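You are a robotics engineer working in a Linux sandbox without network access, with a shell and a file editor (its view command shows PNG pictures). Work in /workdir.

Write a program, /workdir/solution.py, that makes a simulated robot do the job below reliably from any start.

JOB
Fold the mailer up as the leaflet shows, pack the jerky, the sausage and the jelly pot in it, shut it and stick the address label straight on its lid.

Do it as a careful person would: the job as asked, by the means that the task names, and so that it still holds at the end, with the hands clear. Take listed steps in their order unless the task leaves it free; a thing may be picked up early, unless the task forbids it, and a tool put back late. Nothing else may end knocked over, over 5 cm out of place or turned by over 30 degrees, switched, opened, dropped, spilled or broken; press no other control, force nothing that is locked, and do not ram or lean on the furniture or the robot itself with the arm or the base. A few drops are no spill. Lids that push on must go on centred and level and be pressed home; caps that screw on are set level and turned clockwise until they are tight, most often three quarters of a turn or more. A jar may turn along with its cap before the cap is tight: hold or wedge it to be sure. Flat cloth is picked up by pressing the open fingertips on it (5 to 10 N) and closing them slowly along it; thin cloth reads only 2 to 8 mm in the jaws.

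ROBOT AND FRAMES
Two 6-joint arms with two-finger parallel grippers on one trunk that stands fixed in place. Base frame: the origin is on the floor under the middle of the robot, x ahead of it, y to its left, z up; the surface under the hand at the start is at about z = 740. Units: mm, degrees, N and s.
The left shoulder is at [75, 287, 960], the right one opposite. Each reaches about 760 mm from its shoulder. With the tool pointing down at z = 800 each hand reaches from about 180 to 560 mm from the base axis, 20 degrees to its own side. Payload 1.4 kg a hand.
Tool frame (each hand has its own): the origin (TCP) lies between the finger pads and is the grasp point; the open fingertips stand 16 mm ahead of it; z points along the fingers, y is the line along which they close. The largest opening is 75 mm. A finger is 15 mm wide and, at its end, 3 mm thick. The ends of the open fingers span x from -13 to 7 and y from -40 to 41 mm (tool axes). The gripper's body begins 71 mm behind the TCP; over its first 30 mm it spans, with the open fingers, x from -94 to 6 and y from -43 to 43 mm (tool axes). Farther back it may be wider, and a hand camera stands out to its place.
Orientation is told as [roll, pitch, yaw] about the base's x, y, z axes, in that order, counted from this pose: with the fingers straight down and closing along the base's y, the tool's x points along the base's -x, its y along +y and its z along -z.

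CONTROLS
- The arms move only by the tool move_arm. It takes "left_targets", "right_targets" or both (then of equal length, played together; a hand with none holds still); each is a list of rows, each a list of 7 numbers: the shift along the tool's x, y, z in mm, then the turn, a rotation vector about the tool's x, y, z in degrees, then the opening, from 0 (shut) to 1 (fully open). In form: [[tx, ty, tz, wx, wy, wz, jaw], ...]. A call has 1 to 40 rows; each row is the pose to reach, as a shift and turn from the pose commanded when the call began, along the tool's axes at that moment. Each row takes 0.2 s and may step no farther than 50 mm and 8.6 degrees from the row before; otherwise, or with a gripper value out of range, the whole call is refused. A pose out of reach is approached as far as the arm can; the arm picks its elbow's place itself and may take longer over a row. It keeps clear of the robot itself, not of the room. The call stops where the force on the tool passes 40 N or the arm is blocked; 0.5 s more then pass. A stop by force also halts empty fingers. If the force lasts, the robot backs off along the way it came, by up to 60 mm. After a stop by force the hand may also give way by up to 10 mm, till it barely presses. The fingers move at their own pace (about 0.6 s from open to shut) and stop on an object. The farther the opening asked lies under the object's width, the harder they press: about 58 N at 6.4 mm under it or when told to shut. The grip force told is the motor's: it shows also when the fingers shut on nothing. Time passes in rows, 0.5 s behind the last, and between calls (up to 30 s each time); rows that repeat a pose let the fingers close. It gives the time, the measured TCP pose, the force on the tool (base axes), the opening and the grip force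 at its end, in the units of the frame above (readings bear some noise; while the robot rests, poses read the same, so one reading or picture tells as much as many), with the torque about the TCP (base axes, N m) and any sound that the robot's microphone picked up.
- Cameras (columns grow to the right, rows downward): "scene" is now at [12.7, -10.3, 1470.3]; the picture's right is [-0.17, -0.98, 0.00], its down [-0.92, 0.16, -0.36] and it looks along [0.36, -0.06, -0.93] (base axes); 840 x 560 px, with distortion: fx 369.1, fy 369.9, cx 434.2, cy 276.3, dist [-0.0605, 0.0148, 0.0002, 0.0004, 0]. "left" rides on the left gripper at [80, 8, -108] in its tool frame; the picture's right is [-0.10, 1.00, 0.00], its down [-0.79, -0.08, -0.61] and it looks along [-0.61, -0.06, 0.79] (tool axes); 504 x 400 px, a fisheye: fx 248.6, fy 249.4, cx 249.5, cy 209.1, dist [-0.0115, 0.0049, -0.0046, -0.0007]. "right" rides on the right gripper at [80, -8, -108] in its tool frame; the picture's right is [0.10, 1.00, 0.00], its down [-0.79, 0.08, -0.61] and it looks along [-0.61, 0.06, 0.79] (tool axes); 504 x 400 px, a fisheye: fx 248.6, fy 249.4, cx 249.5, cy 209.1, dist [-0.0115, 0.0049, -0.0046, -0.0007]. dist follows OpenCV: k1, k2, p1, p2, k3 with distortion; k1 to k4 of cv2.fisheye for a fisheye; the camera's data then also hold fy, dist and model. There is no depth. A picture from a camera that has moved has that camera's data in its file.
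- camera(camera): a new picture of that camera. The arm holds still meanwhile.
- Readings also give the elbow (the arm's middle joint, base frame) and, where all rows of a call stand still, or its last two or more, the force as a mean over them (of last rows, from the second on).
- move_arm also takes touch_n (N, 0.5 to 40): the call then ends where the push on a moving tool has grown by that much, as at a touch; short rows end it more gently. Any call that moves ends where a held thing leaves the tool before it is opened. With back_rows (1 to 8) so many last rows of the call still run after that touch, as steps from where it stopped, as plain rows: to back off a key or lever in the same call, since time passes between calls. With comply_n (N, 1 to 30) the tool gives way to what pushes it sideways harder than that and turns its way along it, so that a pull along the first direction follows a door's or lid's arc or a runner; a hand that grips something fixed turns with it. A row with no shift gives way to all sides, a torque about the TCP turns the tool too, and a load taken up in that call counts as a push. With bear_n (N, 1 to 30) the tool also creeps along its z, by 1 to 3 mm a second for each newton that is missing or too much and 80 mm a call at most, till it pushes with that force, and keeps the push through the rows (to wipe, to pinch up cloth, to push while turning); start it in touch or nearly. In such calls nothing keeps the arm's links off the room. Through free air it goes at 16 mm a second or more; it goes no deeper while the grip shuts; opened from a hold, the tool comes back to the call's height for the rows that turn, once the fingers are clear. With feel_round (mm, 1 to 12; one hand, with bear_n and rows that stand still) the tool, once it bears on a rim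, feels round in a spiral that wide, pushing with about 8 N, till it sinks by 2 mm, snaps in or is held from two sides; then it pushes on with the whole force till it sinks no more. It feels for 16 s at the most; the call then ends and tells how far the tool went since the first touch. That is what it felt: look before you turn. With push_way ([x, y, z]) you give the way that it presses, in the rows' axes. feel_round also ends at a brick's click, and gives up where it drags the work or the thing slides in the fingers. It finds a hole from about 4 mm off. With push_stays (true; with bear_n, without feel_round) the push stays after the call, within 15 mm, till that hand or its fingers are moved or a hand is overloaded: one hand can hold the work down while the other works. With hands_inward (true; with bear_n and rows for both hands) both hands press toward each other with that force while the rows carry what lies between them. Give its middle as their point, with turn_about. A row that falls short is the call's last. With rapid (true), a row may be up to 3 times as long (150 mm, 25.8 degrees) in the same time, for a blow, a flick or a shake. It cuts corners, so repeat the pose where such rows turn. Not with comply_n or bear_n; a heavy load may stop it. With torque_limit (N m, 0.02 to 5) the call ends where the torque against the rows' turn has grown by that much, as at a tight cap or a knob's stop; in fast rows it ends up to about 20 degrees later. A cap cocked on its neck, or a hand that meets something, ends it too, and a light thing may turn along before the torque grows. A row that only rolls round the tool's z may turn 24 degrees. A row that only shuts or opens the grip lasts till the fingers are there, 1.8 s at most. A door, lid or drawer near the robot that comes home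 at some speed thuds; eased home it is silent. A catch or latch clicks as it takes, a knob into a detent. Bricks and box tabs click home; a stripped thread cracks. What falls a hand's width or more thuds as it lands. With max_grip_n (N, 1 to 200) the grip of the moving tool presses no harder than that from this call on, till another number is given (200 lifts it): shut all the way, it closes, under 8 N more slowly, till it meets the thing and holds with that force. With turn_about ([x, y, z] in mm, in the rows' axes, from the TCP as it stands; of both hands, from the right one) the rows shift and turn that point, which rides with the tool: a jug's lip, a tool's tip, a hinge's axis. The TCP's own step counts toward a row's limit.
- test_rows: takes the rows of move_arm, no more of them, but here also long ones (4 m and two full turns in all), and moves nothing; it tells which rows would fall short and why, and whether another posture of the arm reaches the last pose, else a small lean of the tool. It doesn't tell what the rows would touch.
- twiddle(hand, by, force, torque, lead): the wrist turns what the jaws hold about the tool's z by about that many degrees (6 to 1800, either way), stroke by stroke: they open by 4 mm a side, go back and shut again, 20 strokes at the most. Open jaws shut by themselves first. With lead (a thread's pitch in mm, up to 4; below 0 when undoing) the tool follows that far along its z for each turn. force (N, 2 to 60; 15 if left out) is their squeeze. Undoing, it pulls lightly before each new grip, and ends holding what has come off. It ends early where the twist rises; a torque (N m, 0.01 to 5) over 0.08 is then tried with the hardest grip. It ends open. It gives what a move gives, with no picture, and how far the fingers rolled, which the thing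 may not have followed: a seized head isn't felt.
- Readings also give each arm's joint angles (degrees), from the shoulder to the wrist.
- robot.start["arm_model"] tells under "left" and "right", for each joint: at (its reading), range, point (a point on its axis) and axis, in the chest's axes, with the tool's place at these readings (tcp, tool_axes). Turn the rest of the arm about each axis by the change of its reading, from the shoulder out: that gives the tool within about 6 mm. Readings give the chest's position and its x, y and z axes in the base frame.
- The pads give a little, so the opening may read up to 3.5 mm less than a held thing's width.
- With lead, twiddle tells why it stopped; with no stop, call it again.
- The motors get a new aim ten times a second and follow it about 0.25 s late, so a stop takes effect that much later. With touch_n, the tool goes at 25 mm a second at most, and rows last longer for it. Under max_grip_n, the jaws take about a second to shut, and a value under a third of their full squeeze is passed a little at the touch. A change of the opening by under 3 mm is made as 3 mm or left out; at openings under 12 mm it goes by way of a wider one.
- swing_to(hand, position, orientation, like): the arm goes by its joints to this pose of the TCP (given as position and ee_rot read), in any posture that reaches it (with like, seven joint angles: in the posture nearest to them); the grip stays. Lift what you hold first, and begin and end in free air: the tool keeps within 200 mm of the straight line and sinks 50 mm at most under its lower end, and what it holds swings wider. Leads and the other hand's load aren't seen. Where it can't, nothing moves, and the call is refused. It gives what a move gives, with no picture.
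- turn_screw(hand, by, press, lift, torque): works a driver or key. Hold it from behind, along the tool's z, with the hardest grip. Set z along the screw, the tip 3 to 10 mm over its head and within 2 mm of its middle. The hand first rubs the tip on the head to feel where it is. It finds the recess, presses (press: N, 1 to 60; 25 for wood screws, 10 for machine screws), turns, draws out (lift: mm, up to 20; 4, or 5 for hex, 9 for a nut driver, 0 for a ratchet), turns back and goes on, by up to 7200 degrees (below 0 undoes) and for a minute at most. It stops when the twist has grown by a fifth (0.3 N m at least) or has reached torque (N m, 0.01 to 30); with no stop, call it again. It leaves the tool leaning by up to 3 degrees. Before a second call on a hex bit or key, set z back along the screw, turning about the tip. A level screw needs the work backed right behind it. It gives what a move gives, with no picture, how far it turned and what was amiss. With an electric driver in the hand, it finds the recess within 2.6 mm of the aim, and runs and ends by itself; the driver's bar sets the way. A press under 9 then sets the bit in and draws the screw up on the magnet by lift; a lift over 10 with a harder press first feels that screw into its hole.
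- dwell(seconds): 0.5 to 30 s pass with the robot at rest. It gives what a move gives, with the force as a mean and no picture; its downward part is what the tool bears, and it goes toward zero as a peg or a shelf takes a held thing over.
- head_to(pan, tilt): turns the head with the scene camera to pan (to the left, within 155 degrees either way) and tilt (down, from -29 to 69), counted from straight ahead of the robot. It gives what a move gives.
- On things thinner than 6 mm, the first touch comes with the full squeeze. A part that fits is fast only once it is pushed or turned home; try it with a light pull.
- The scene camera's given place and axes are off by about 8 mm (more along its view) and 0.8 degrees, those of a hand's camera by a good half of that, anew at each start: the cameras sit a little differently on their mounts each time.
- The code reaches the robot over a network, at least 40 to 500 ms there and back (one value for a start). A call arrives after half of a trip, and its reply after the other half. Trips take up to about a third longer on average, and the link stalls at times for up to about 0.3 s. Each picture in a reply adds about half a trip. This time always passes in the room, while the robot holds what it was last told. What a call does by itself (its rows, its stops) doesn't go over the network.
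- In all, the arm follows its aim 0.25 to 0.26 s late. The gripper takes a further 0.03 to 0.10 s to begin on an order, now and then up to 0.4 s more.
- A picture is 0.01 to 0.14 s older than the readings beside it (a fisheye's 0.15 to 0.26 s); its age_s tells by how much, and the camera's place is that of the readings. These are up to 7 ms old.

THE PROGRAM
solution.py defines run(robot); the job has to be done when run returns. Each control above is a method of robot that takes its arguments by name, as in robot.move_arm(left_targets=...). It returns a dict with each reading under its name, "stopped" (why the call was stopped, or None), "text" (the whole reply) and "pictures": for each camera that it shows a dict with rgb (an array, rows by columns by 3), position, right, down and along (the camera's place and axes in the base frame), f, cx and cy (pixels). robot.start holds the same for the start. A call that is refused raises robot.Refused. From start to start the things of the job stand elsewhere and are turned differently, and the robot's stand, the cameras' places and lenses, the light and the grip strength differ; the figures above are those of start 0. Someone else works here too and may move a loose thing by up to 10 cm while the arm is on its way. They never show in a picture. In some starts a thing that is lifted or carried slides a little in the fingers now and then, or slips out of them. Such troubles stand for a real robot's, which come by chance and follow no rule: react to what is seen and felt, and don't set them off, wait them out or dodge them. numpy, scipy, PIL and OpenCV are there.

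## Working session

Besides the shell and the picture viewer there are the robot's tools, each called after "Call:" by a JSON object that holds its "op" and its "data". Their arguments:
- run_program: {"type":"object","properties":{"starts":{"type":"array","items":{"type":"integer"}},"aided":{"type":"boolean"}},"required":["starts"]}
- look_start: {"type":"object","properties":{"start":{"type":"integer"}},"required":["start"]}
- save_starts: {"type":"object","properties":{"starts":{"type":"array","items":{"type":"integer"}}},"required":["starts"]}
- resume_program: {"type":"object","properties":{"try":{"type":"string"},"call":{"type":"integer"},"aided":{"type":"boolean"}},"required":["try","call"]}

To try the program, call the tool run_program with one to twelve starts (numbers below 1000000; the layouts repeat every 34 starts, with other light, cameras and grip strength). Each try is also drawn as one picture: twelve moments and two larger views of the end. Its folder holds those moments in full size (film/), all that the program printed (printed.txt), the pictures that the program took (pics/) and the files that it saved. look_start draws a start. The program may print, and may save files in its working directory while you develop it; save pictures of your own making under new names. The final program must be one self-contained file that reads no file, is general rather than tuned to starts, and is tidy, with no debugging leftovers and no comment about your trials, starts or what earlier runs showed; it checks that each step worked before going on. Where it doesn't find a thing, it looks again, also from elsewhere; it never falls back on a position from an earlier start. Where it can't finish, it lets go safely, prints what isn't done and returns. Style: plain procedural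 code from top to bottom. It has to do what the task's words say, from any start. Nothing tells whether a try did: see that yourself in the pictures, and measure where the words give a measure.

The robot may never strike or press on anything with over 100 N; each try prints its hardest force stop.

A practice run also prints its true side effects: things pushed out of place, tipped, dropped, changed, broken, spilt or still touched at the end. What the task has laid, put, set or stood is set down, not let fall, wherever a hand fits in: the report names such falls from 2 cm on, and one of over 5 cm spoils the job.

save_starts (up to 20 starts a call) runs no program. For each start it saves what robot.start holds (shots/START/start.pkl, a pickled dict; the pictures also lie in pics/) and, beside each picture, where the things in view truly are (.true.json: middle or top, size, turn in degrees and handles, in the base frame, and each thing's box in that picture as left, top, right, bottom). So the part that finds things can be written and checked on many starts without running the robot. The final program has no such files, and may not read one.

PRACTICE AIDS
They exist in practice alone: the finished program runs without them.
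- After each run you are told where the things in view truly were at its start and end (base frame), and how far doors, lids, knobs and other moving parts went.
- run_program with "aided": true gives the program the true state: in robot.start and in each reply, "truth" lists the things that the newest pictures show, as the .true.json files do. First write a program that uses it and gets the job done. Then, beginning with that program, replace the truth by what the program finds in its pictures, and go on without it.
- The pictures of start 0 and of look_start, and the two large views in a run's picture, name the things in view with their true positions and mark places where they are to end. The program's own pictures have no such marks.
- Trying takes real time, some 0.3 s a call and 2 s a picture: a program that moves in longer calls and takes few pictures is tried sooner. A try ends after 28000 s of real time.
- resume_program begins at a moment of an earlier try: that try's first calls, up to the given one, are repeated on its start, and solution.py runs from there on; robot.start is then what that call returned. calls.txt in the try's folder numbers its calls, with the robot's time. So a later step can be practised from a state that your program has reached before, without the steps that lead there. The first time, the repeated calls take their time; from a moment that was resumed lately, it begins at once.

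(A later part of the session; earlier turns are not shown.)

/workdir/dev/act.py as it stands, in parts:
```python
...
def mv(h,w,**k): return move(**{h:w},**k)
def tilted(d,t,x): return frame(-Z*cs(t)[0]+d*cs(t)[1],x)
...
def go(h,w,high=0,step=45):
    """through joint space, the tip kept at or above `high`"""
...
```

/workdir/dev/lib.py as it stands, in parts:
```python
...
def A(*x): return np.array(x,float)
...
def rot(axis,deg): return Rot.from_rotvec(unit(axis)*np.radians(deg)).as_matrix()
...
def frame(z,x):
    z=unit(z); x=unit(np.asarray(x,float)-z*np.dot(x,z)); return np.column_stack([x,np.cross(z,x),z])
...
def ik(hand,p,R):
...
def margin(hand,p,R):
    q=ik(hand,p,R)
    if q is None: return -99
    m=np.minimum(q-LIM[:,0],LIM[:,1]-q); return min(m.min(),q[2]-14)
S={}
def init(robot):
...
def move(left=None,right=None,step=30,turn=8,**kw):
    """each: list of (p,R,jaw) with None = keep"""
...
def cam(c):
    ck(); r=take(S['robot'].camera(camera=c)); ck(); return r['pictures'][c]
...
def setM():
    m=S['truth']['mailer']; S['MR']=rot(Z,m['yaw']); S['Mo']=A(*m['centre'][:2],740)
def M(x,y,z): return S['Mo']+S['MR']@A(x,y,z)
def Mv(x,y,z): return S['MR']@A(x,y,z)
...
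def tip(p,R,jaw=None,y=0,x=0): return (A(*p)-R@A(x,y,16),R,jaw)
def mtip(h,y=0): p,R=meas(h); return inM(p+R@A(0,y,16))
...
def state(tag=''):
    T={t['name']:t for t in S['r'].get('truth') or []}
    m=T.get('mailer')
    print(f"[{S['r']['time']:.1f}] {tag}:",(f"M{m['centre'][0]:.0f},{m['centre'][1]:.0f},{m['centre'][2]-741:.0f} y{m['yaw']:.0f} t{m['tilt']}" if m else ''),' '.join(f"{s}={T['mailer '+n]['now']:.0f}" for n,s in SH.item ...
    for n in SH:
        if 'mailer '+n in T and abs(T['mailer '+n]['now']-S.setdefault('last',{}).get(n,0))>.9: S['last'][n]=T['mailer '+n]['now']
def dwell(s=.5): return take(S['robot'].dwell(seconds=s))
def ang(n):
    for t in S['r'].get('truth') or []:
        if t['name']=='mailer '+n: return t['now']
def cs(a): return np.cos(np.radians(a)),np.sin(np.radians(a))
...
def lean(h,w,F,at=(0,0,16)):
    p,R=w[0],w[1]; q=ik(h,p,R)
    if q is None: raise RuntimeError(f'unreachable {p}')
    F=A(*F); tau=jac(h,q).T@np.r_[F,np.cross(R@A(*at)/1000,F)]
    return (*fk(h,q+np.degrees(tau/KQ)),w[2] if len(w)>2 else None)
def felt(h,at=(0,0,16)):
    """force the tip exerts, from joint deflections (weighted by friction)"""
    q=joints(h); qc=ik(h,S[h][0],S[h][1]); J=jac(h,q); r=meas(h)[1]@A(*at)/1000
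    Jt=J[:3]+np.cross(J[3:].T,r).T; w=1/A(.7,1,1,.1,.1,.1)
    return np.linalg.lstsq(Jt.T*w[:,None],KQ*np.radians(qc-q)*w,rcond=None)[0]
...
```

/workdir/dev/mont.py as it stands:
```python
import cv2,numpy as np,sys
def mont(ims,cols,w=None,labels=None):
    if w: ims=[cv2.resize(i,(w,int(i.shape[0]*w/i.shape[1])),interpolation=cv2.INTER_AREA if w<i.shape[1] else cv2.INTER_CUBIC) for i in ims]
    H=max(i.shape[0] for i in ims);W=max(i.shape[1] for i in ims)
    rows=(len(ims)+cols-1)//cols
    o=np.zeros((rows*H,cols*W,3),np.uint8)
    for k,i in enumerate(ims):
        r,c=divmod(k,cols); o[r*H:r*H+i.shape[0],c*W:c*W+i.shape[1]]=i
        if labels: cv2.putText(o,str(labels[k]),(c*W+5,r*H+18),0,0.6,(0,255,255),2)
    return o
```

View /workdir/runs/059_start4/film/11_583s.png

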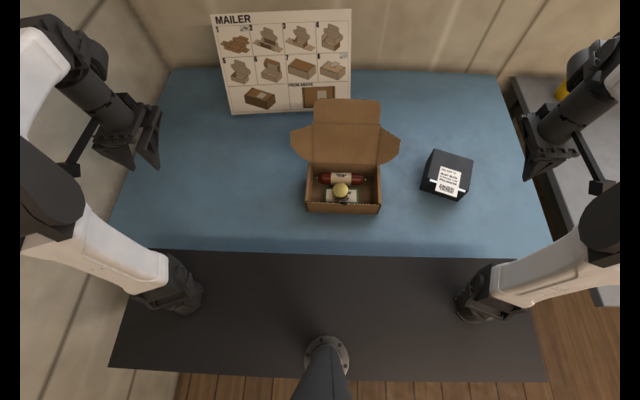

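```bash
cd /workdir; cat > dev/t4.py <<'E'
from act import *
def lidf(al): c,s=cs(al); return A(0,-c,s),A(0,-s,-c)
H=A(0,61.5,70.7)
def wingpose(s,al,ph,t,S_=75,w=40):
    u,n=lidf(al); e=s*X*cs(ph)[0]+n*cs(ph)[1]
    return tip(M(*(H+s*90*X+S_*u+w*e)),frame(Mv(*(-u*cs(t)[0]-e*cs(t)[1])),Mv(*e)))
def flappose(s,al,ph,t,sg,P=30):
    u,n=lidf(al); f=u*cs(ph)[0]+n*cs(ph)[1]
    return tip(M(*(H+s*65*X+119*u+P*f)),frame(Mv(*(-s*X*cs(t)[0]+f*cs(t)[1])),Mv(*f)*sg))
for yc in(-60,-30,20,60):
  S['MR']=rot(Z,-90); S['Mo']=A(375,yc,740); print('yc',yc)
  for h,s in(('left',-1),('right',1)):
    print(h,'wing',[round(margin(h,*wingpose(s,al,ph,40)[:2])) for al,ph in((115,0),(105,0),(100,0),(100,30),(100,60),(100,90))])
    for sg in(1,-1):
      for t in(-10,0,10):
        print('  flap',sg,t,[round(margin(h,*flappose(s,al,ph,t,sg)[:2])) for al,ph in((50,0),(50,30),(50,60),(45,90),(40,115),(22,112))], ik(h,*flappose(s,50,0,t,sg)[:2]),ik(h,*flappose(s,22,112,t,sg)[:2]))
E
cd dev; python t4.py
```

```text
yc -60
left wing [-9, 18, 28, 56, 62, 49]
  flap 1 -10 [-7, 1, -14, -32, -42, -52] [ 20.5  33.8 143.9 -71.2  28.  124.9] [  22.1   69.3  135.2 -139.6   24.1   23.2]
  flap 1 0 [-22, -4, -3, -5, -8, -19] [ 20.   47.  137.2 -94.2  20.  140. ] [  22.9   52.4  144.6 -107.    22.9   -0. ]
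  flap 1 10 [-50, -21, 8, 13, 20, 19] [  20.5   62.5  123.9 -125.4   16.   167.6] [ 24.8  35.2 146.5 -68.9  26.6 -20.6]
  flap -1 -10 [21, -5, -34, -49, -50, -52] [ 27.9  10.5 154.1 -61.2  35.1 -51.4] [  24.8   88.5  118.8 -140.    26.6 -159.4]
  flap -1 0 [1, -12, -24, -30, -47, -62] [ 24.1  24.6 152.4 -87.   24.1 -40. ] [  22.9   75.5  132.2 -117.6   22.9  180. ]
  flap -1 10 [-37, -29, -5, -41, -51, -39] [  21.5   43.7  144.2 -125.3   16.9  -14.1] [ 22.1  59.  140.7 -84.5  24.1 156.8]
right wing [-16, 7, 15, 47, 58, 58]
  flap 1 -10 [7, 6, -31, -77, -81, -65] [ -2.4  24.4 139.7 -11.8   8.6  77.6] [ -2.6  77.4 114.7 153.4  10.3 104.8]
  flap 1 0 [-22, -23, -24, -22, -47, -62] [ -1.4  57.7 102.4 109.9   1.4 -40. ] [ -1.6  57.5 113.5  99.    1.6 180. ]
  flap 1 10 [-65, -45, -22, 8, 8, 8] [  0.5  72.5  97.3 152.6   9.7 -92.5] [  0.7  27.  138.   11.2  10.  -86.2]
  flap -1 -10 [9, 6, -55, -86, -86, -77] [  0.8  -1.4 153.3 -15.   10.5 -86.8] [  0.7  97.  101.5 165.3  10.  -93.8]
  flap -1 0 [-23, -13, -6, -3, -5, -3] [ -1.7  38.4 120.9 110.6   1.7 140. ] [ -1.6  75.7 103.2  91.    1.6  -0. ]
  flap -1 10 [-52, -29, -7, 10, 9, 8] [ -2.6  53.2 117.6 139.7  11.8  99.6] [ -2.6  50.  129.3  15.1  10.3  75.2]
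yc -30
left wing [-9, 16, 25, 54, 63, 52]
  flap 1 -10 [-3, 1, -17, -37, -50, -61] [ 15.1  32.  145.9 -67.8  22.8 121. ] [  16.3   71.5  135.  -148.7   19.1   30.7]
  flap 1 0 [-22, -6, -5, -7, -10, -21] [ 15.   46.7 139.4 -96.1  15.  140. ] [  17.3   52.6  146.8 -109.5   17.3   -0. ]
  flap 1 10 [-61, -36, 4, 9, 16, 20] [  15.8   65.1  122.9 -137.6   12.   178.5] [ 19.3  32.9 148.7 -63.5  21.6 -26.4]
  flap -1 -10 [18, -7, -40, -55, -57, -59] [ 21.8   7.5 156.6 -58.3  29.2 -54.3] [  19.3   90.3  118.9 -147.3   21.6 -153.6]
  flap -1 0 [-1, -15, -27, -33, -47, -62] [ 18.1  23.6 155.  -88.6  18.1 -40. ] [  17.3   76.2  134.1 -120.3   17.3  180. ]
  flap -1 10 [-52, -44, 1, -53, -42, -31] [  15.9   47.4  143.5 -140.2   12.1   -1.8] [ 16.3  57.  142.9 -77.7  19.1 149.3]
right wing [-13, 10, 19, 50, 60, 57]
  flap 1 -10 [11, 8, -24, -56, -79, -91] [  3.5  26.6 145.8 -44.7  12.6 102.6] [  3.8  77.5 124.8 178.5  10.7  68.9]
  flap 1 0 [-22, -8, -6, -9, -12, -24] [  4.2  46.4 141.8 -98.1   4.2 140. ] [   4.9   53.1  149.3 -112.4    4.9   -0. ]
  flap 1 10 [-88, -61, -12, 5, 8, 10] [   5.7   72.9  105.9  175.9    7.7 -125. ] [  7.1  26.2 146.8 -28.1  12.2 -54.4]
  flap -1 -10 [14, -3, -49, -70, -78, -84] [  8.1   1.1 157.7 -40.8  16.4 -67.5] [   7.1   95.4  111.5 -171.8   12.2 -125.6]
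  flap -1 0 [-2, -18, -31, -36, -47, -62] [  5.1  22.5 157.9 -90.4   5.1 -40. ] [   4.9   77.1  136.2 -123.3    4.9  180. ]
  flap -1 10 [-73, -41, 1, 6, 6, 7] [  3.7  55.7 124.2 160.6   8.1  69.3] [  3.8  48.7 140.  -29.5  10.7 111.1]
yc 20
left wing [-12, 11, 20, 51, 60, 56]
  flap 1 -10 [11, 6, -22, -52, -72, -86] [  5.5  27.7 146.4 -51.3  14.2 107.5] [   6.    76.6  127.8 -173.9   11.6   58.9]
  flap 1 0 [-22, -8, -6, -8, -12, -24] [  6.   46.4 141.5 -97.9   6.  140. ] [   7.    53.   149.1 -112.1    7.    -0. ]
  flap 1 10 [-87, -73, -2, 5, 9, 12] [   7.5   72.1  110.  -174.7    7.7 -137.9] [  9.2  27.3 148.2 -37.7  13.6 -47. ]
  flap -1 -10 [17, -5, -47, -67, -73, -78] [ 10.5   2.3 158.1 -45.7  18.6 -64. ] [   9.2   94.4  113.9 -166.1   13.6 -133. ]
  flap -1 0 [-2, -18, -30, -36, -47, -62] [  7.4  22.6 157.6 -90.2   7.4 -40. ] [   7.   77.  136. -123.    7.  180.]
  flap -1 10 [-83, -51, 2, -9, -6, -3] [  5.8  55.7 128.3 171.1   7.7  54.4] [  6.   50.1 142.  -42.6  11.6 121.1]
right wing [-9, 15, 24, 54, 63, 53]
  flap 1 -10 [-1, 1, -18, -40, -54, -64] [ 13.2  31.3 146.3 -65.9  21.1 119.2] [  14.3   72.4  134.4 -152.4   17.4   34.3]
  flap 1 0 [-22, -7, -5, -7, -11, -22] [ 13.2  46.6 140.  -96.6  13.2 140. ] [  15.3   52.7  147.5 -110.2   15.3   -0. ]
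  flap 1 10 [-58, -45, 2, 8, 14, 18] [  14.2   66.3  121.7 -143.    10.8 -176. ] [ 17.3  31.9 149.1 -60.5  19.9 -29.1]
  flap -1 -10 [18, -7, -41, -57, -60, -62] [ 19.7   6.5 157.2 -56.8  27.2 -55.6] [  17.3   91.   118.6 -150.2   19.9 -150.9]
  flap -1 0 [-1, -16, -28, -34, -47, -62] [ 16.1  23.3 155.7 -89.   16.1 -40. ] [  15.3   76.4  134.6 -121.    15.3  180. ]
  flap -1 10 [-59, -53, -2, -60, -37, -28] [  13.9   49.1  142.3 -147.3   10.7    5. ] [ 14.3  56.  143.3 -73.8  17.4 145.7]
yc 60
left wing [-16, 7, 15, 47, 58, 58]
  flap 1 -10 [7, 6, -31, -77, -81, -65] [ -2.4  24.4 139.7 -11.8   8.6  77.6] [ -2.6  77.4 114.7 153.4  10.3 104.8]
  flap 1 0 [-22, -23, -24, -22, -47, -62] [ -1.4  57.7 102.4 109.9   1.4 -40. ] [ -1.6  57.5 113.5  99.    1.6 180. ]
  flap 1 10 [-65, -45, -22, 8, 8, 8] [  0.5  72.5  97.3 152.6   9.7 -92.5] [  0.7  27.  138.   11.2  10.  -86.2]
  flap -1 -10 [9, 6, -55, -86, -86, -77] [  0.8  -1.4 153.3 -15.   10.5 -86.8] [  0.7  97.  101.5 165.3  10.  -93.8]
  flap -1 0 [-23, -13, -6, -3, -5, -3] [ -1.7  38.4 120.9 110.6   1.7 140. ] [ -1.6  75.7 103.2  91.    1.6  -0. ]
  flap -1 10 [-52, -29, -7, 10, 9, 8] [ -2.6  53.2 117.6 139.7  11.8  99.6] [ -2.6  50.  129.3  15.1  10.3  75.2]
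right wing [-9, 18, 28, 56, 62, 49]
  flap 1 -10 [-7, 1, -14, -32, -42, -52] [ 20.5  33.8 143.9 -71.2  28.  124.9] [  22.1   69.3  135.2 -139.6   24.1   23.2]
  flap 1 0 [-22, -4, -3, -5, -8, -19] [ 20.   47.  137.2 -94.2  20.  140. ] [  22.9   52.4  144.6 -107.    22.9   -0. ]
  flap 1 10 [-50, -21, 8, 13, 20, 19] [  20.5   62.5  123.9 -125.4   16.   167.6] [ 24.8  35.2 146.5 -68.9  26.6 -20.6]
  flap -1 -10 [21, -5, -34, -49, -50, -52] [ 27.9  10.5 154.1 -61.2  35.1 -51.4] [  24.8   88.5  118.8 -140.    26.6 -159.4]
  flap -1 0 [1, -12, -24, -30, -47, -62] [ 24.1  24.6 152.4 -87.   24.1 -40. ] [  22.9   75.5  132.2 -117.6   22.9  180. ]
  flap -1 10 [-37, -29, -5, -41, -51, -39] [  21.5   43.7  144.2 -125.3   16.9  -14.1] [ 22.1  59.  140.7 -84.5  24.1 156.8]
```

```bash
cd /workdir; cat >> dev/act.py <<'E'
HS=(('left',-1),('right',1)); HINGE=A(0,61.5,70.7)
def lidf(al): c,s=cs(al); return A(0,-c,s),A(0,-s,-c)
def both(f,args,**k): return move(**{h:[f(h,s,*a) for a in args] for h,s in HS},**k)
def lst(tag): state(tag); print('    ',[ang(n) for n in('lid','left lid wing','right lid wing','tuck flap')],*[f"{mtip(h)} {Mv(1,0,0)@felt(h):.1f} {Mv(0,1,0)@felt(h):.1f} {felt(h)[2]:.1f}" for h,s in HS])
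def crease_wings():
    def W(h,s,al,at,ph,gap,back=0,t=45):
        u,n=lidf(al); e=s*X*cs(ph)[0]+n*cs(ph)[1]; P=HINGE+s*90*X+72*u+36*e
        u,n=lidf(at); e=s*X*cs(ph)[0]+n*cs(ph)[1]; z=-u*cs(t)[0]-e*cs(t)[1]
        return tip(M(*(P-back*z)),frame(Mv(*z),Mv(*e)),gap/75)
    for h,s in HS: go(h,W(h,s,112,97,0,75,55))
    both(W,[(112,97,0,75)],step=15); cam('scene'); cam('left'); cam('right'); lst('straddle')
    both(W,[(108,100,0,40),(102,102,0,8),(102,102,0,8)],step=10); lst('closed')
    for ph in(30,60,95): both(W,[(102,102,ph,8)],step=10,turn=6); lst(ph)
    cam('scene'); dwell(3)
    both(W,[(102,102,55,8),(102,102,55,40),(102,102,55,40,55)],step=15); cam('scene'); lst('released')
E
cat > solution.py <<'E'
import sys; sys.path.insert(0,'/workdir/dev')
from act import *
def run(robot):
    init(robot); S['tolerant']=1
    cam('scene'); setM(); crease_wings()
E
```

```text
(no output)
```

Call:
{"op": "resume_program", "data": {"try": "runs/059_start4", "call": 260, "aided": true}}

```text
start 4: the program ran to its end; ended at 608 s after 15 calls; force stops 0; side effects: none; picture: runs/060_start4/film.png
truly, at the start (base frame, mm): mailer middle [367.0, 103.0, 741.0], turned -165.0 degrees; jerky middle [301.0, 339.0, 750.0], turned 35.0 degrees; mailer inside top [368.0, 99.0, 743.0], turned -165.0 degrees; sausage middle [457.0, 437.0, 758.0], turned 39.0 degrees; jelly pot middle [333.0, 439.0, 759.0], turned 72.0 degrees; address label middle [386.0, -324.0, 815.0], turned -109.0 degrees; label feeder middle [425.0, -337.0, 777.0], turned -109.0 degrees; mailer front wall middle [343.0, 195.0, 741.0], turned to 0.0 degrees (shut 90.0, open 0.0); mailer left front ear middle [465.0, 226.0, 741.0], turned to -0.0 degrees (shut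 90.0, open 0.0); mailer right front ear middle [223.0, 163.0, 741.0], turned to -0.0 degrees (shut 90.0, open 0.0); mailer tuck flap middle [438.0, -169.0, 741.0], turned to -0.0 degrees (shut 90.0, open 0.0); mailer right lid wing middle [304.0, -111.0, 741.0], turned to 0.0 degrees (shut 90.0, open 0.0); mailer left outer wall middle [499.0, 137.0, 741.0], turned to 0.0 degrees (shut 90.0, open 0.0); mailer right outer wall middle [236.0, 69.0, 741.0], turned to -0.0 degrees (shut 90.0, open 0.0); mailer left wall top middle [535.0, 146.0, 741.0], turned to 0.0 degrees (shut 90.0, open 0.0); mailer right wall top middle [200.0, 59.0, 741.0], turned to -0.0 degrees (shut 90.0, open 0.0)
truly, at the end (base frame, mm): mailer middle [364.0, -35.0, 741.0], turned -86.0 degrees; jerky middle [348.0, -32.0, 753.0], turned -85.0 degrees; mailer inside top [368.0, -34.0, 743.0], turned -86.0 degrees; sausage middle [404.0, -26.0, 761.0], turned -86.0 degrees; jelly pot middle [347.0, -28.0, 782.0], turned -40.0 degrees; address label middle [387.0, -324.0, 815.0], turned -109.0 degrees; mailer left lid wing middle [424.0, 78.0, 873.0], turned to 44.8 degrees (shut 90.0, open 0.0); mailer right lid wing middle [438.0, -136.0, 874.0], turned to 48.5 degrees (shut 90.0, open 0.0); mailer right wall top middle [371.0, -132.0, 811.0], turned to 89.8 degrees (shut 90.0, open 0.0); mailer left wall top middle [357.0, 63.0, 811.0], turned to 90.0 degrees (shut 90.0, open 0.0); mailer tuck flap middle [484.0, -26.0, 949.0], turned to -1.2 degrees (shut 90.0, open 0.0); mailer lid middle [448.0, -29.0, 866.0], turned to -24.0 degrees (shut 90.0, open 0.0); mailer left outer wall middle [357.0, 66.0, 776.0], turned to 89.6 degrees (shut 90.0, open 0.0); mailer right outer wall middle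 [371.0, -135.0, 776.0], turned to 89.6 degrees (shut 90.0, open 0.0); mailer right inner wall middle [371.0, -128.0, 777.0], turned to 89.6 degrees (shut 90.0, open 0.0); mailer left inner wall middle [358.0, 59.0, 777.0], turned to 89.4 degrees (shut 90.0, open 0.0)
truly, parts that move: mailer front wall turns from 90 (shut) to 0 (open) degrees: 0 at the start, 0 to 90.7 on the way, 89.1 at the end; mailer left front ear turns from 90 (shut) to 0 (open) degrees: -0 at the start, -0 to -0 on the way, -0 at the end; mailer right front ear turns from 90 (shut) to 0 (open) degrees: -0 at the start, -0 to -0 on the way, -0 at the end; mailer tuck flap turns from 90 (shut) to 0 (open) degrees: -0 at the start, -1.3 to -0 on the way, -1.2 at the end; mailer right lid wing turns from 90 (shut) to 0 (open) degrees: 0 at the start, 0 to 87.7 on the way, 48.5 at the end; mailer left outer wall turns from 90 (shut) to 0 (open) degrees: 0 at the start, 0 to 89.6 on the way, 89.6 at the end; mailer right outer wall turns from 90 (shut) to 0 (open) degrees: -0 at the start, -0 to 89.6 on the way, 89.6 at the end; mailer left wall top turns from 90 (shut) to 0 (open) degrees: 0 at the start, 0 to 90.1 on the way, 90 at the end
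checkpoint 582.3_1698_899.pkl 582.4_1698_899.pkl
[594.2] straddle: M375,-33,0 y-91 t0 
     [-26.7, -0.0, 29.5, -1.3] [-127.1   90.4  141.6] 0.8 0.0 -1.5 [128.5  88.6 135.5] -0.4 -0.3 0.2
[596.1] closed: M377,-31,0 y-89 t0 B=90 lid=-15 rw=12
     [-14.9, -0.0, 11.6, -1.2] [-127.5   77.8  141.9] 0.7 0.0 -0.5 [126.8  76.7 141.4] -0.4 -0.2 -0.1
[597.9] 30: M375,-31,0 y-88 t0 lid=-14 lw=7 rw=30
     [-14.0, 7.3, 30.1, -1.2] [-123.3   63.4  143.2] -0.2 -0.8 0.6 [121.9  61.5 143.2] 0.2 -0.4 0.5
[599.5] 60: M364,-35,0 y-86 t0 B=91 lid=-18 lw=45 rw=54
     [-18.3, 45.4, 54.5, -1.2] [-109.2   45.9  149. ] 0.5 0.6 -0.9 [112.4  50.7 147.1] -0.4 -0.5 0.5
[601.4] 95: M364,-35,0 y-86 t0 lid=-20 lw=81 rw=88
     [-19.5, 81.2, 87.5, -1.2] [-91.8  41.2 151.6] 0.5 0.4 -1.1 [ 92.2  43.5 150.2] -0.9 -0.4 -0.5
[608.0] released: M364,-35,0 y-86 t0 lid=-24 lw=45 rw=48
     [-24.0, 44.8, 48.5, -1.2] [-132.8   25.7  190.3] -0.7 -0.6 1.2 [133.3  23.2 188. ] 0.4 -0.7 1.6
```

```bash
cd /workdir; python dev/v.py -n 5 -w 500 --crop 250,130,650,430
```

```text
/workdir/runs/060_start4 309s 310s 314s 315l 316r 321s 324s
```

View /workdir/dev/a.png

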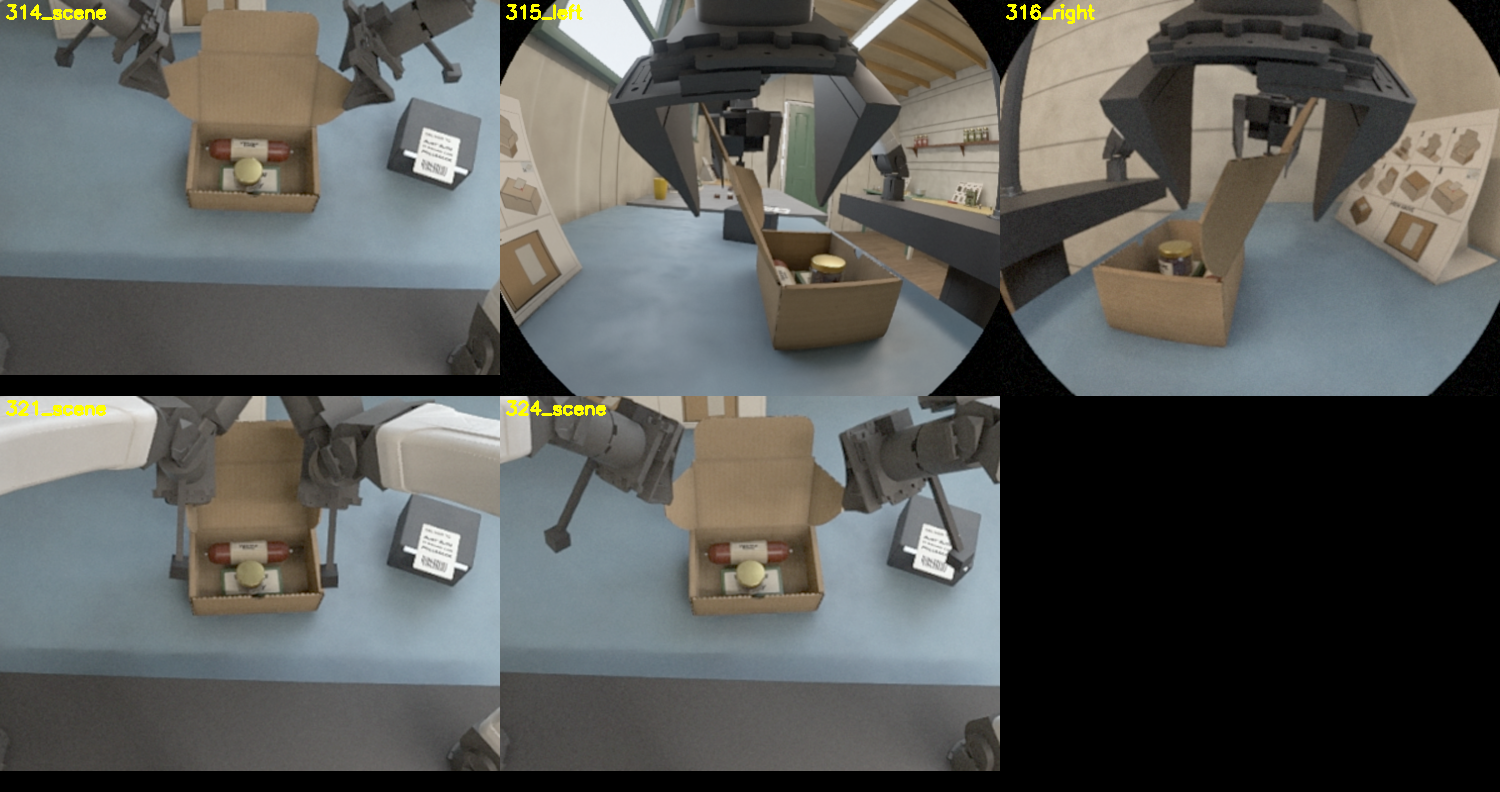

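```bash
cd /workdir; cat >> dev/act.py <<'E'
def flap_pose(s,sg,al,ph,ps,gap,back=0,t=30,P=30):
    u,n=lidf(al); f=u*cs(ph)[0]+n*cs(ph)[1]; g=lidf(ps)[0]; z=-g*cs(t)[0]-s*X*cs(t)[1]
    return tip(M(*(HINGE+s*15*X+119*u+P*f-back*z)),frame(Mv(*z),Mv(s*sg,0,0)),gap/75)
def crease_flap(h='left',sg=1):
    s=-SIDE[h]; W=lambda *a:flap_pose(s,sg,*a)
    go(h,W(105,0,50,75,50)); mv(h,[W(116,0,70,75,50),W(116,0,70,75)],step=15); cam(h); cam('scene'); lst('straddle')
    mv(h,[W(113,10,70,40),W(110,30,70,8),W(110,30,70,8)],step=10); lst('closed')
    for al,ph,ps in((112,60,42),(116,90,16),(122,120,-8)): mv(h,W(al,ph,ps,8),step=10,turn=6); lst(ph)
    cam('scene'); dwell(3)
    mv(h,[W(116,70,46,8),W(116,70,46,40),W(116,70,46,40,60)],step=15); cam('scene'); lst('released')
E
cat > dev/t4.py <<'E'
from act import *
for yc in(-90,-30,30):
  S['MR']=rot(Z,-90); S['Mo']=A(375,yc,740); print('yc',yc)
  for h,s in HS:
    for sg in(1,-1):
      for t in (0,30):
        print(h,sg,t,[round(margin(h,*flap_pose(s,sg,*a,t=t)[:2])) for a in((116,0,70,75,50),(116,0,70,75),(110,30,70,8),(112,60,42,8),(116,90,16,8),(122,120,-8,8))])
E
cd dev; python t4.py
```

```text
yc -90
left 1 0 [-99, -99, -99, 46, 30, 4]
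left 1 30 [35, 39, 43, 59, 41, -3]
left -1 0 [-99, -99, -14, -12, 6, -9]
left -1 30 [-1, -3, -5, 3, 17, -7]
right 1 0 [16, 26, 27, 58, 38, -20]
right 1 30 [38, 47, 48, 44, 22, -28]
right -1 0 [7, 7, 6, 7, 18, -31]
right -1 30 [22, 18, 17, 19, 24, -25]
yc -30
left 1 0 [-99, -99, -99, 51, 34, -5]
left 1 30 [39, 45, 47, 56, 35, -12]
left -1 0 [-7, -6, -8, -6, 10, -16]
left -1 30 [5, 3, 1, 7, 19, -14]
right 1 0 [4, 16, 20, 54, 38, -13]
right 1 30 [40, 47, 49, 51, 30, -20]
right -1 0 [-1, 0, -2, 0, 14, -24]
right -1 30 [13, 10, 9, 13, 21, -20]
yc 30
left 1 0 [4, 16, 20, 54, 38, -13]
left 1 30 [40, 47, 49, 51, 30, -20]
left -1 0 [-1, 0, -2, 0, 14, -24]
left -1 30 [13, 10, 9, 13, 21, -20]
right 1 0 [-99, -99, -99, 51, 34, -5]
right 1 30 [39, 45, 47, 56, 35, -12]
right -1 0 [-7, -6, -8, -6, 10, -16]
right -1 30 [5, 3, 1, 7, 19, -14]
```

```bash
cd /workdir; python - <<'E'
s=open('dev/act.py').read()
a=s.index('def flap_pose(')
s=s[:a]+'''def flap_pose(s,al,ph,ps,gap,back=0,F=0,t=30,P=30):
    u,n=lidf(al); f,m=lidf(al-ph); g,k=lidf(ps); z=-g*cs(t)[0]-s*X*cs(t)[1]
    w=tip(M(*(HINGE+s*15*X+119*u+P*f-back*z+(F>0)*(gap/2-2)*k)),frame(Mv(*z),Mv(s,0,0)),gap/75)
    return lean('left' if s<0 else 'right',w,Mv(*(F*m)))
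def crease_flap(h='left'):
    s=-SIDE[h]; W=lambda *a:flap_pose(s,*a)
    go(h,W(105,0,50,75,50)); mv(h,[W(116,0,70,75,50),W(116,0,70,75)],step=15); cam(h); cam('scene'); lst('straddle')
    mv(h,[W(113,10,70,40),W(110,30,70,8),W(110,30,70,8)],step=10); lst('closed')
    for al,ph,ps in((110,55,45),(110,75,25)): mv(h,W(al,ph,ps,8),step=10,turn=6); lst(ph)
    mv(h,[W(110,75,28,40,0,2),W(110,95,30,40,0,3.5),W(110,115,30,40,0,4.5)],step=8); lst('pushed')
    cam('scene'); dwell(3)
    mv(h,[W(112,70,42,40),W(112,70,42,40,60)],step=15); cam('scene'); lst('released')
'''
open('dev/act.py','w').write(s)
E
sed -i 's/crease_wings()/crease_flap()/' solution.py; tail -1 runs/060_start4/calls.txt
```

```text
275 608.1 s camera
```

Call:
{"op": "resume_program", "data": {"try": "runs/060_start4", "call": 275, "aided": true}}

```text
start 4: the program ran to its end; ended at 630 s after 13 calls; force stops 0; side effects: parcel box flap is still touched; picture: runs/061_start4/film.png
truly, at the start (base frame, mm): mailer middle [367.0, 103.0, 741.0], turned -165.0 degrees; jerky middle [301.0, 339.0, 750.0], turned 35.0 degrees; mailer inside top [368.0, 99.0, 743.0], turned -165.0 degrees; sausage middle [457.0, 437.0, 758.0], turned 39.0 degrees; jelly pot middle [333.0, 439.0, 759.0], turned 72.0 degrees; address label middle [386.0, -324.0, 815.0], turned -109.0 degrees; label feeder middle [425.0, -337.0, 777.0], turned -109.0 degrees; mailer front wall middle [343.0, 195.0, 741.0], turned to 0.0 degrees (shut 90.0, open 0.0); mailer left front ear middle [465.0, 226.0, 741.0], turned to -0.0 degrees (shut 90.0, open 0.0); mailer right front ear middle [223.0, 163.0, 741.0], turned to -0.0 degrees (shut 90.0, open 0.0); mailer tuck flap middle [438.0, -169.0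, 741.0], turned to -0.0 degrees (shut 90.0, open 0.0); mailer right lid wing middle [304.0, -111.0, 741.0], turned to 0.0 degrees (shut 90.0, open 0.0); mailer left outer wall middle [499.0, 137.0, 741.0], turned to 0.0 degrees (shut 90.0, open 0.0); mailer right outer wall middle [236.0, 69.0, 741.0], turned to -0.0 degrees (shut 90.0, open 0.0); mailer left wall top middle [535.0, 146.0, 741.0], turned to 0.0 degrees (shut 90.0, open 0.0); mailer right wall top middle [200.0, 59.0, 741.0], turned to -0.0 degrees (shut 90.0, open 0.0)
truly, at the end (base frame, mm): mailer middle [369.0, -34.0, 741.0], turned -88.0 degrees; jerky middle [352.0, -31.0, 753.0], turned -87.0 degrees; mailer inside top [373.0, -34.0, 743.0], turned -88.0 degrees; sausage middle [409.0, -26.0, 761.0], turned -88.0 degrees; jelly pot middle [351.0, -27.0, 782.0], turned -42.0 degrees; address label middle [387.0, -324.0, 815.0], turned -109.0 degrees; mailer tuck flap middle [434.0, -32.0, 956.0], turned to 36.2 degrees (shut 90.0, open 0.0); mailer right lid wing middle [424.0, -139.0, 873.0], turned to 48.4 degrees (shut 90.0, open 0.0); mailer left lid wing middle [416.0, 76.0, 873.0], turned to 44.7 degrees (shut 90.0, open 0.0); mailer lid middle [439.0, -31.0, 870.0], turned to -9.9 degrees (shut 90.0, open 0.0); mailer right wall top middle [373.0, -132.0, 811.0], turned to 89.8 degrees (shut 90.0, open 0.0); mailer right outer wall middle [373.0, -135.0, 776.0], turned to 89.6 degrees (shut 90.0, open 0.0); mailer left wall top middle [365.0, 63.0, 811.0], turned to 90.0 degrees (shut 90.0, open 0.0); mailer right inner wall middle [373.0, -128.0, 777.0], turned to 89.6 degrees (shut 90.0, open 0.0); mailer right front ear middle [339.0, -133.0, 775.0], turned to 89.5 degrees (shut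 90.0, open 0.0); mailer left inner wall middle [365.0, 60.0, 777.0], turned to 89.4 degrees (shut 90.0, open 0.0)
truly, parts that move: mailer front wall turns from 90 (shut) to 0 (open) degrees: 0 at the start, 0 to 89.1 on the way, 89.1 at the end; mailer left front ear turns from 90 (shut) to 0 (open) degrees: -0 at the start, -0 to -0 on the way, -0 at the end; mailer right front ear turns from 90 (shut) to 0 (open) degrees: -0 at the start, -0 to 89.5 on the way, 89.5 at the end; mailer tuck flap turns from 90 (shut) to 0 (open) degrees: -0 at the start, -1.3 to 63.3 on the way, 36.2 at the end; mailer right lid wing turns from 90 (shut) to 0 (open) degrees: 0 at the start, 0 to 87.7 on the way, 48.4 at the end; mailer left outer wall turns from 90 (shut) to 0 (open) degrees: 0 at the start, 0 to 89.6 on the way, 89.6 at the end; mailer right outer wall turns from 90 (shut) to 0 (open) degrees: -0 at the start, -0 to 89.6 on the way, 89.6 at the end; mailer left wall top turns from 90 (shut) to 0 (open) degrees: 0 at the start, 0 to 90.1 on the way, 90 at the end
checkpoint 608.0_1446_1157.pkl 608.1_1445_1157.pkl
[613.7] straddle: M364,-35,0 y-86 t0 lid=-24 lw=45 rw=48
     [-24.0, 44.8, 48.5, -1.2] [-16.8 126.  204.1] 0.2 0.3 -0.1 [133.9  22.9 188.2] 0.5 -0.9 2.0
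[616.1] closed: M364,-35,0 y-86 t0 lid=-16
     [-16.5, 44.7, 48.5, 0.5] [-15.  101.1 212.2] -0.4 -0.9 0.5 [133.9  22.9 188.3] 0.4 -0.8 1.7
[617.8] 55: M364,-35,0 y-86 t0 lid=-13 tf=22
     [-12.8, 44.7, 48.5, 21.5] [-14.3  91.  220.6] 1.1 1.5 -1.8 [134.   23.  188.4] 0.4 -0.8 1.7
[619.9] 75: M368,-34,0 y-87 t0 lid=-16 tf=58
     [-15.7, 44.7, 48.5, 57.6] [-14.3  82.2 216.3] 0.9 0.8 -2.1 [133.6  23.1 188.4] 0.3 -0.7 1.5
[623.0] pushed: M369,-34,0 y-87 t0 lid=-6 tf=63
     [-6.1, 44.7, 48.4, 63.3] [ -9.7  68.1 179.7] 0.6 1.4 -6.4 [133.6  23.1 188.5] 0.3 -0.7 1.5
[629.4] released: M369,-34,0 y-88 t0 lid=-10 tf=36
     [-9.9, 44.7, 48.4, 36.2] [-43.6  47.6 238.5] -0.8 -1.3 0.7 [133.6  23.3 188.8] 0.3 -0.6 1.5
```

```bash
cd /workdir; python - <<'E'
s=open('dev/act.py').read()
a=s.index("    mv(h,[W(113,10,70,40)")
s=s[:a]+'''    mv(h,[W(113,10,75,40),W(110,25,80,8)],step=10); mv(h,(None,None,0),max_grip_n=30); lst('closed')
    for al,ph,ps in((110,50,50),(113,80,25),(122,110,6)): mv(h,W(al,ph,ps,0),step=10,turn=6); lst(ph)
    cam('scene'); dwell(5)
    mv(h,W(116,65,50,0),step=15); mv(h,(None,None,.55),max_grip_n=200); mv(h,W(116,65,50,40,60),step=15); cam('scene'); lst('released')
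'''
open('dev/act.py','w').write(s)
E
```

```text
(no output)
```

Call:
{"op": "resume_program", "data": {"try": "runs/060_start4", "call": 275, "aided": true}}

```text
start 4: the program ran to its end; ended at 634 s after 16 calls; force stops 0; side effects: none; picture: runs/062_start4/film.png
truly, at the start (base frame, mm): mailer middle [367.0, 103.0, 741.0], turned -165.0 degrees; jerky middle [301.0, 339.0, 750.0], turned 35.0 degrees; mailer inside top [368.0, 99.0, 743.0], turned -165.0 degrees; sausage middle [457.0, 437.0, 758.0], turned 39.0 degrees; jelly pot middle [333.0, 439.0, 759.0], turned 72.0 degrees; address label middle [386.0, -324.0, 815.0], turned -109.0 degrees; label feeder middle [425.0, -337.0, 777.0], turned -109.0 degrees; mailer front wall middle [343.0, 195.0, 741.0], turned to 0.0 degrees (shut 90.0, open 0.0); mailer left front ear middle [465.0, 226.0, 741.0], turned to -0.0 degrees (shut 90.0, open 0.0); mailer right front ear middle [223.0, 163.0, 741.0], turned to -0.0 degrees (shut 90.0, open 0.0); mailer tuck flap middle [438.0, -169.0, 741.0], turned to -0.0 degrees (shut 90.0, open 0.0); mailer right lid wing middle [304.0, -111.0, 741.0], turned to 0.0 degrees (shut 90.0, open 0.0); mailer left outer wall middle [499.0, 137.0, 741.0], turned to 0.0 degrees (shut 90.0, open 0.0); mailer right outer wall middle [236.0, 69.0, 741.0], turned to -0.0 degrees (shut 90.0, open 0.0); mailer left wall top middle [535.0, 146.0, 741.0], turned to 0.0 degrees (shut 90.0, open 0.0); mailer right wall top middle [200.0, 59.0, 741.0], turned to -0.0 degrees (shut 90.0, open 0.0)
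truly, at the end (base frame, mm): mailer middle [372.0, -37.0, 741.0], turned -86.0 degrees; jerky middle [353.0, -34.0, 753.0], turned -85.0 degrees; mailer inside top [376.0, -37.0, 743.0], turned -86.0 degrees; sausage middle [409.0, -28.0, 761.0], turned -87.0 degrees; jelly pot middle [351.0, -31.0, 782.0], turned -40.0 degrees; address label middle [387.0, -324.0, 815.0], turned -109.0 degrees; mailer tuck flap middle [462.0, -31.0, 944.0], turned to 62.0 degrees (shut 90.0, open 0.0); mailer right lid wing middle [447.0, -139.0, 874.0], turned to 48.4 degrees (shut 90.0, open 0.0); mailer left lid wing middle [434.0, 75.0, 873.0], turned to 44.6 degrees (shut 90.0, open 0.0); mailer lid middle [458.0, -31.0, 865.0], turned to -23.7 degrees (shut 90.0, open 0.0); mailer right wall top middle [379.0, -134.0, 811.0], turned to 89.8 degrees (shut 90.0, open 0.0); mailer right outer wall middle [379.0, -138.0, 776.0], turned to 89.6 degrees (shut 90.0, open 0.0); mailer right inner wall middle [379.0, -131.0, 777.0], turned to 89.6 degrees (shut 90.0, open 0.0); mailer right front ear middle [345.0, -137.0, 775.0], turned to 89.5 degrees (shut 90.0, open 0.0); mailer left wall top middle [366.0, 61.0, 811.0], turned to 90.0 degrees (shut 90.0, open 0.0); mailer left back ear middle [400.0, 63.0, 775.0], turned to 89.5 degrees (shut 90.0, open 0.0)
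truly, parts that move: mailer front wall turns from 90 (shut) to 0 (open) degrees: 0 at the start, 0 to 0 on the way, 0 at the end; mailer left front ear turns from 90 (shut) to 0 (open) degrees: -0 at the start, -0 to -0 on the way, -0 at the end; mailer right front ear turns from 90 (shut) to 0 (open) degrees: -0 at the start, -0 to 89.5 on the way, 89.5 at the end; mailer tuck flap turns from 90 (shut) to 0 (open) degrees: -0 at the start, -1.2 to 111.3 on the way, 62 at the end; mailer right lid wing turns from 90 (shut) to 0 (open) degrees: 0 at the start, 0 to 48.5 on the way, 48.4 at the end; mailer left outer wall turns from 90 (shut) to 0 (open) degrees: 0 at the start, 0 to 89.6 on the way, 89.6 at the end; mailer right outer wall turns from 90 (shut) to 0 (open) degrees: -0 at the start, -0 to 89.6 on the way, 89.6 at the end; mailer left wall top turns from 90 (shut) to 0 (open) degrees: 0 at the start, 0 to 90 on the way, 90 at the end
checkpoint 608.1_1445_1157.pkl 608.1_1445_1157.pkl
[613.7] straddle: M364,-35,0 y-86 t0 lid=-24 lw=45 rw=48
     [-24.0, 44.8, 48.5, -1.2] [-17.4 125.8 204.5] 0.2 0.0 -0.3 [133.9  22.9 188.2] 0.5 -0.9 2.0
[618.8] closed: M371,-34,0 y-87 t0 lid=-14 tf=20
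     [-14.0, 44.6, 48.4, 19.9] [-13.9  95.9 216.8] 0.2 1.1 -1.4 [134.   23.  188.4] 0.4 -0.8 1.7
[620.5] 50: M370,-34,0 y-87 t0 lid=-18 tf=55
     [-18.2, 44.6, 48.4, 54.9] [-13.4  88.9 214.7] -0.2 0.6 -0.6 [133.7  23.  188.4] 0.3 -0.7 1.5
[622.1] 80: M371,-34,0 y-87 t0 lid=-21 tf=84
     [-21.4, 44.6, 48.4, 84.3] [-14.4  84.7 203.5] -0.1 -0.1 -0.2 [133.5  23.  188.5] 0.3 -0.7 1.5
[623.5] 110: M374,-36,0 y-87 t0 B=90 lid=-28 tf=111
     [-27.5, 44.6, 48.4, 111.2] [-14.1  97.7 186.2] -0.4 -1.4 -0.3 [133.7  23.1 188.6] 0.3 -0.6 1.5
[633.8] released: M372,-37,0 y-86 t0 lid=-24 tf=62
     [-23.7, 44.6, 48.4, 62.0] [-45.   63.  242.6] 0.4 0.1 -0.1 [133.9  23.4 189.1] 0.3 -0.6 1.5
```

```bash
cd /workdir; cat >> dev/act.py <<'E'
def enter_wings():
    def W(h,s,al,ph,F=0,off=0,drag=0,up=0):
        u,n=lidf(al); c,sn=cs(ph); e=s*X*c+n*sn; m=n*c-s*X*sn
        R=rot(Z,10*s)@tilted(Mv(-s,0,0),32,Mv(-s,0,0))
        return lean(h,tip(M(*(HINGE+s*(90+off)*X+68*u+44*e-2*m+up*Z)),R,0,x=6),Mv(*(F*m+drag*n)))
    for h,s in HS: go(h,W(h,s,114,45,0,45))
    both(W,[(114,45,0,10),(112,55,1),(108,70,1.5)],step=10); lst('70')
    both(W,[(104,85,2),(102,103,2.8)],step=10); lst('103'); cam('scene')
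    both(W,[(90,103,2.8),(75,103,2.8,0,.3)],step=10); lst('a75')
    both(W,[(60,102,2.8,0,.3),(48,100,2.5,0,.5)],step=10); lst('a48'); dwell(2)
    both(W,[(48,90),(48,90,0,50,0,20)],step=10); cam('scene'); lst('released')
E
sed -i 's/crease_flap()/enter_wings()/' solution.py; tail -1 runs/062_start4/calls.txt
```

```text
291 633.9 s camera
```

Call:
{"op": "resume_program", "data": {"try": "runs/062_start4", "call": 291, "aided": true}}

```text
start 4: the program ran to its end; ended at 663 s after 11 calls; force stops 0; side effects: none; picture: runs/063_start4/film.png
truly, at the start (base frame, mm): mailer middle [367.0, 103.0, 741.0], turned -165.0 degrees; jerky middle [301.0, 339.0, 750.0], turned 35.0 degrees; mailer inside top [368.0, 99.0, 743.0], turned -165.0 degrees; sausage middle [457.0, 437.0, 758.0], turned 39.0 degrees; jelly pot middle [333.0, 439.0, 759.0], turned 72.0 degrees; address label middle [386.0, -324.0, 815.0], turned -109.0 degrees; label feeder middle [425.0, -337.0, 777.0], turned -109.0 degrees; mailer front wall middle [343.0, 195.0, 741.0], turned to 0.0 degrees (shut 90.0, open 0.0); mailer left front ear middle [465.0, 226.0, 741.0], turned to -0.0 degrees (shut 90.0, open 0.0); mailer right front ear middle [223.0, 163.0, 741.0], turned to -0.0 degrees (shut 90.0, open 0.0); mailer tuck flap middle [438.0, -169.0, 741.0], turned to -0.0 degrees (shut 90.0, open 0.0); mailer right lid wing middle [304.0, -111.0, 741.0], turned to 0.0 degrees (shut 90.0, open 0.0); mailer left outer wall middle [499.0, 137.0, 741.0], turned to 0.0 degrees (shut 90.0, open 0.0); mailer right outer wall middle [236.0, 69.0, 741.0], turned to -0.0 degrees (shut 90.0, open 0.0); mailer left wall top middle [535.0, 146.0, 741.0], turned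 to 0.0 degrees (shut 90.0, open 0.0); mailer right wall top middle [200.0, 59.0, 741.0], turned to -0.0 degrees (shut 90.0, open 0.0)
truly, at the end (base frame, mm): mailer middle [373.0, -37.0, 741.0], turned -86.0 degrees; jerky middle [353.0, -34.0, 753.0], turned -85.0 degrees; mailer inside top [377.0, -37.0, 743.0], turned -86.0 degrees; sausage middle [409.0, -28.0, 761.0], turned -87.0 degrees; jelly pot middle [351.0, -31.0, 782.0], turned -40.0 degrees; address label middle [387.0, -324.0, 815.0], turned -109.0 degrees; mailer right wall top middle [379.0, -134.0, 811.0], turned to 89.8 degrees (shut 90.0, open 0.0); mailer left wall top middle [366.0, 61.0, 811.0], turned to 90.0 degrees (shut 90.0, open 0.0); mailer right outer wall middle [379.0, -138.0, 776.0], turned to 89.6 degrees (shut 90.0, open 0.0); mailer right lid wing middle [454.0, -137.0, 873.0], turned to 52.3 degrees (shut 90.0, open 0.0); mailer right front ear middle [345.0, -137.0, 775.0], turned to 89.5 degrees (shut 90.0, open 0.0); mailer right inner wall middle [379.0, -131.0, 777.0], turned to 89.6 degrees (shut 90.0, open 0.0); mailer left lid wing middle [441.0, 74.0, 872.0], turned to 48.8 degrees (shut 90.0, open 0.0); mailer left outer wall middle [366.0, 64.0, 776.0], turned to 89.6 degrees (shut 90.0, open 0.0); mailer left front ear middle [332.0, 58.0, 775.0], turned to 89.5 degrees (shut 90.0, open 0.0); mailer left inner wall middle [367.0, 57.0, 777.0], turned to 89.4 degrees (shut 90.0, open 0.0)
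truly, parts that move: mailer front wall turns from 90 (shut) to 0 (open) degrees: 0 at the start, 0 to 89.5 on the way, 89.5 at the end; mailer left front ear turns from 90 (shut) to 0 (open) degrees: -0 at the start, -0 to 89.5 on the way, 89.5 at the end; mailer right front ear turns from 90 (shut) to 0 (open) degrees: -0 at the start, -0 to 89.5 on the way, 89.5 at the end; mailer tuck flap turns from 90 (shut) to 0 (open) degrees: -0 at the start, -1.2 to 111.3 on the way, 62 at the end; mailer right lid wing turns from 90 (shut) to 0 (open) degrees: 0 at the start, 0 to 101.2 on the way, 52.3 at the end; mailer left outer wall turns from 90 (shut) to 0 (open) degrees: 0 at the start, 0 to 89.6 on the way, 89.6 at the end; mailer right outer wall turns from 90 (shut) to 0 (open) degrees: -0 at the start, -0 to 89.6 on the way, 89.6 at the end; mailer left wall top turns from 90 (shut) to 0 (open) degrees: 0 at the start, 0 to 90 on the way, 90 at the end
checkpoint 633.8_1429_1159.pkl 633.9_1429_1159.pkl
[652.6] 70: M372,-37,0 y-86 t0 lid=-21 lw=67 rw=71 tf=62
     [-21.4, 67.3, 71.2, 62.0] [-110.    44.5  144.2] 0.9 -0.2 0.0 [110.7  43.1 143.3] -1.0 0.0 0.2
[654.0] 103: M372,-37,0 y-86 t0 lid=-27 lw=96 rw=101
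     [-27.3, 96.5, 101.2, 62.0] [-83.3  36.5 144.7] 1.1 0.1 0.2 [ 84.2  36.1 143. ] -1.6 0.4 0.1
[656.0] a75: M373,-37,0 y-86 t0 lid=-30 lw=49 rw=52
     [-30.4, 48.8, 52.3, None] [-79.5   6.2 127.9] 0.3 -0.0 0.3 [ 80.6   4.2 124.9] -0.8 0.1 -0.1
[657.7] a48: M373,-37,0 y-86 t0 
     [None, 48.8, 52.3, None] [-81.  -13.3  97.6] 0.3 -0.3 -0.5 [ 82.2 -16.3  94.3] -0.1 -0.2 -0.0
[662.5] released: M373,-37,0 y-86 t0 
     [None, 48.8, 52.3, None] [-147.4  -15.4  106.1] -0.4 -0.0 0.8 [145.3 -17.2 106.2] 1.3 -0.3 1.1
```

```bash
cd /workdir; python - <<'E'
s=open('dev/act.py').read()
a=s.index("def enter_wings(")
s=s[:a]+'''def enter_wings():
    def W(h,s,al,ph,gap,F=0,off=0,drag=0,up=0):
        u,n=lidf(al); c,sn=cs(ph); e=s*X*c+n*sn; m=n*c-s*X*sn
        R=rot(Mv(1,0,0),np.interp(al,[48,110],[28,-10]))@rot(Z,16*s)@tilted(Mv(-s,0,0),32,Mv(-s,0,0))
        y=np.sign(R[:,1]@Mv(*n))*(gap/2+1.5)
        return lean(h,tip(M(*(HINGE+s*(90+off)*X+70*u+43*e-2*m+up*Z)),R,gap/75,x=6,y=y),Mv(*(F*m+drag*n)))
    for h,s in HS: go(h,W(h,s,114,48,70,0,45))
    both(W,[(114,48,70,0,10),(112,58,70,.7),(108,75,65,1.2)],step=10); lst('70')
    both(W,[(106,90,58,1.5),(104,103,50,1.8)],step=10); lst('103'); cam('scene')
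    both(W,[(90,103,50,1.8),(75,103,50,1.8,0,.3)],step=10); lst('a75')
    both(W,[(60,102,50,1.8,0,.3),(48,100,50,1.5,0,.5)],step=10); lst('a48'); dwell(2)
    both(W,[(48,90,60),(48,90,60,0,50,0,20)],step=10); cam('scene'); lst('released')
'''
open('dev/act.py','w').write(s)
E
```

```text
(no output)
```

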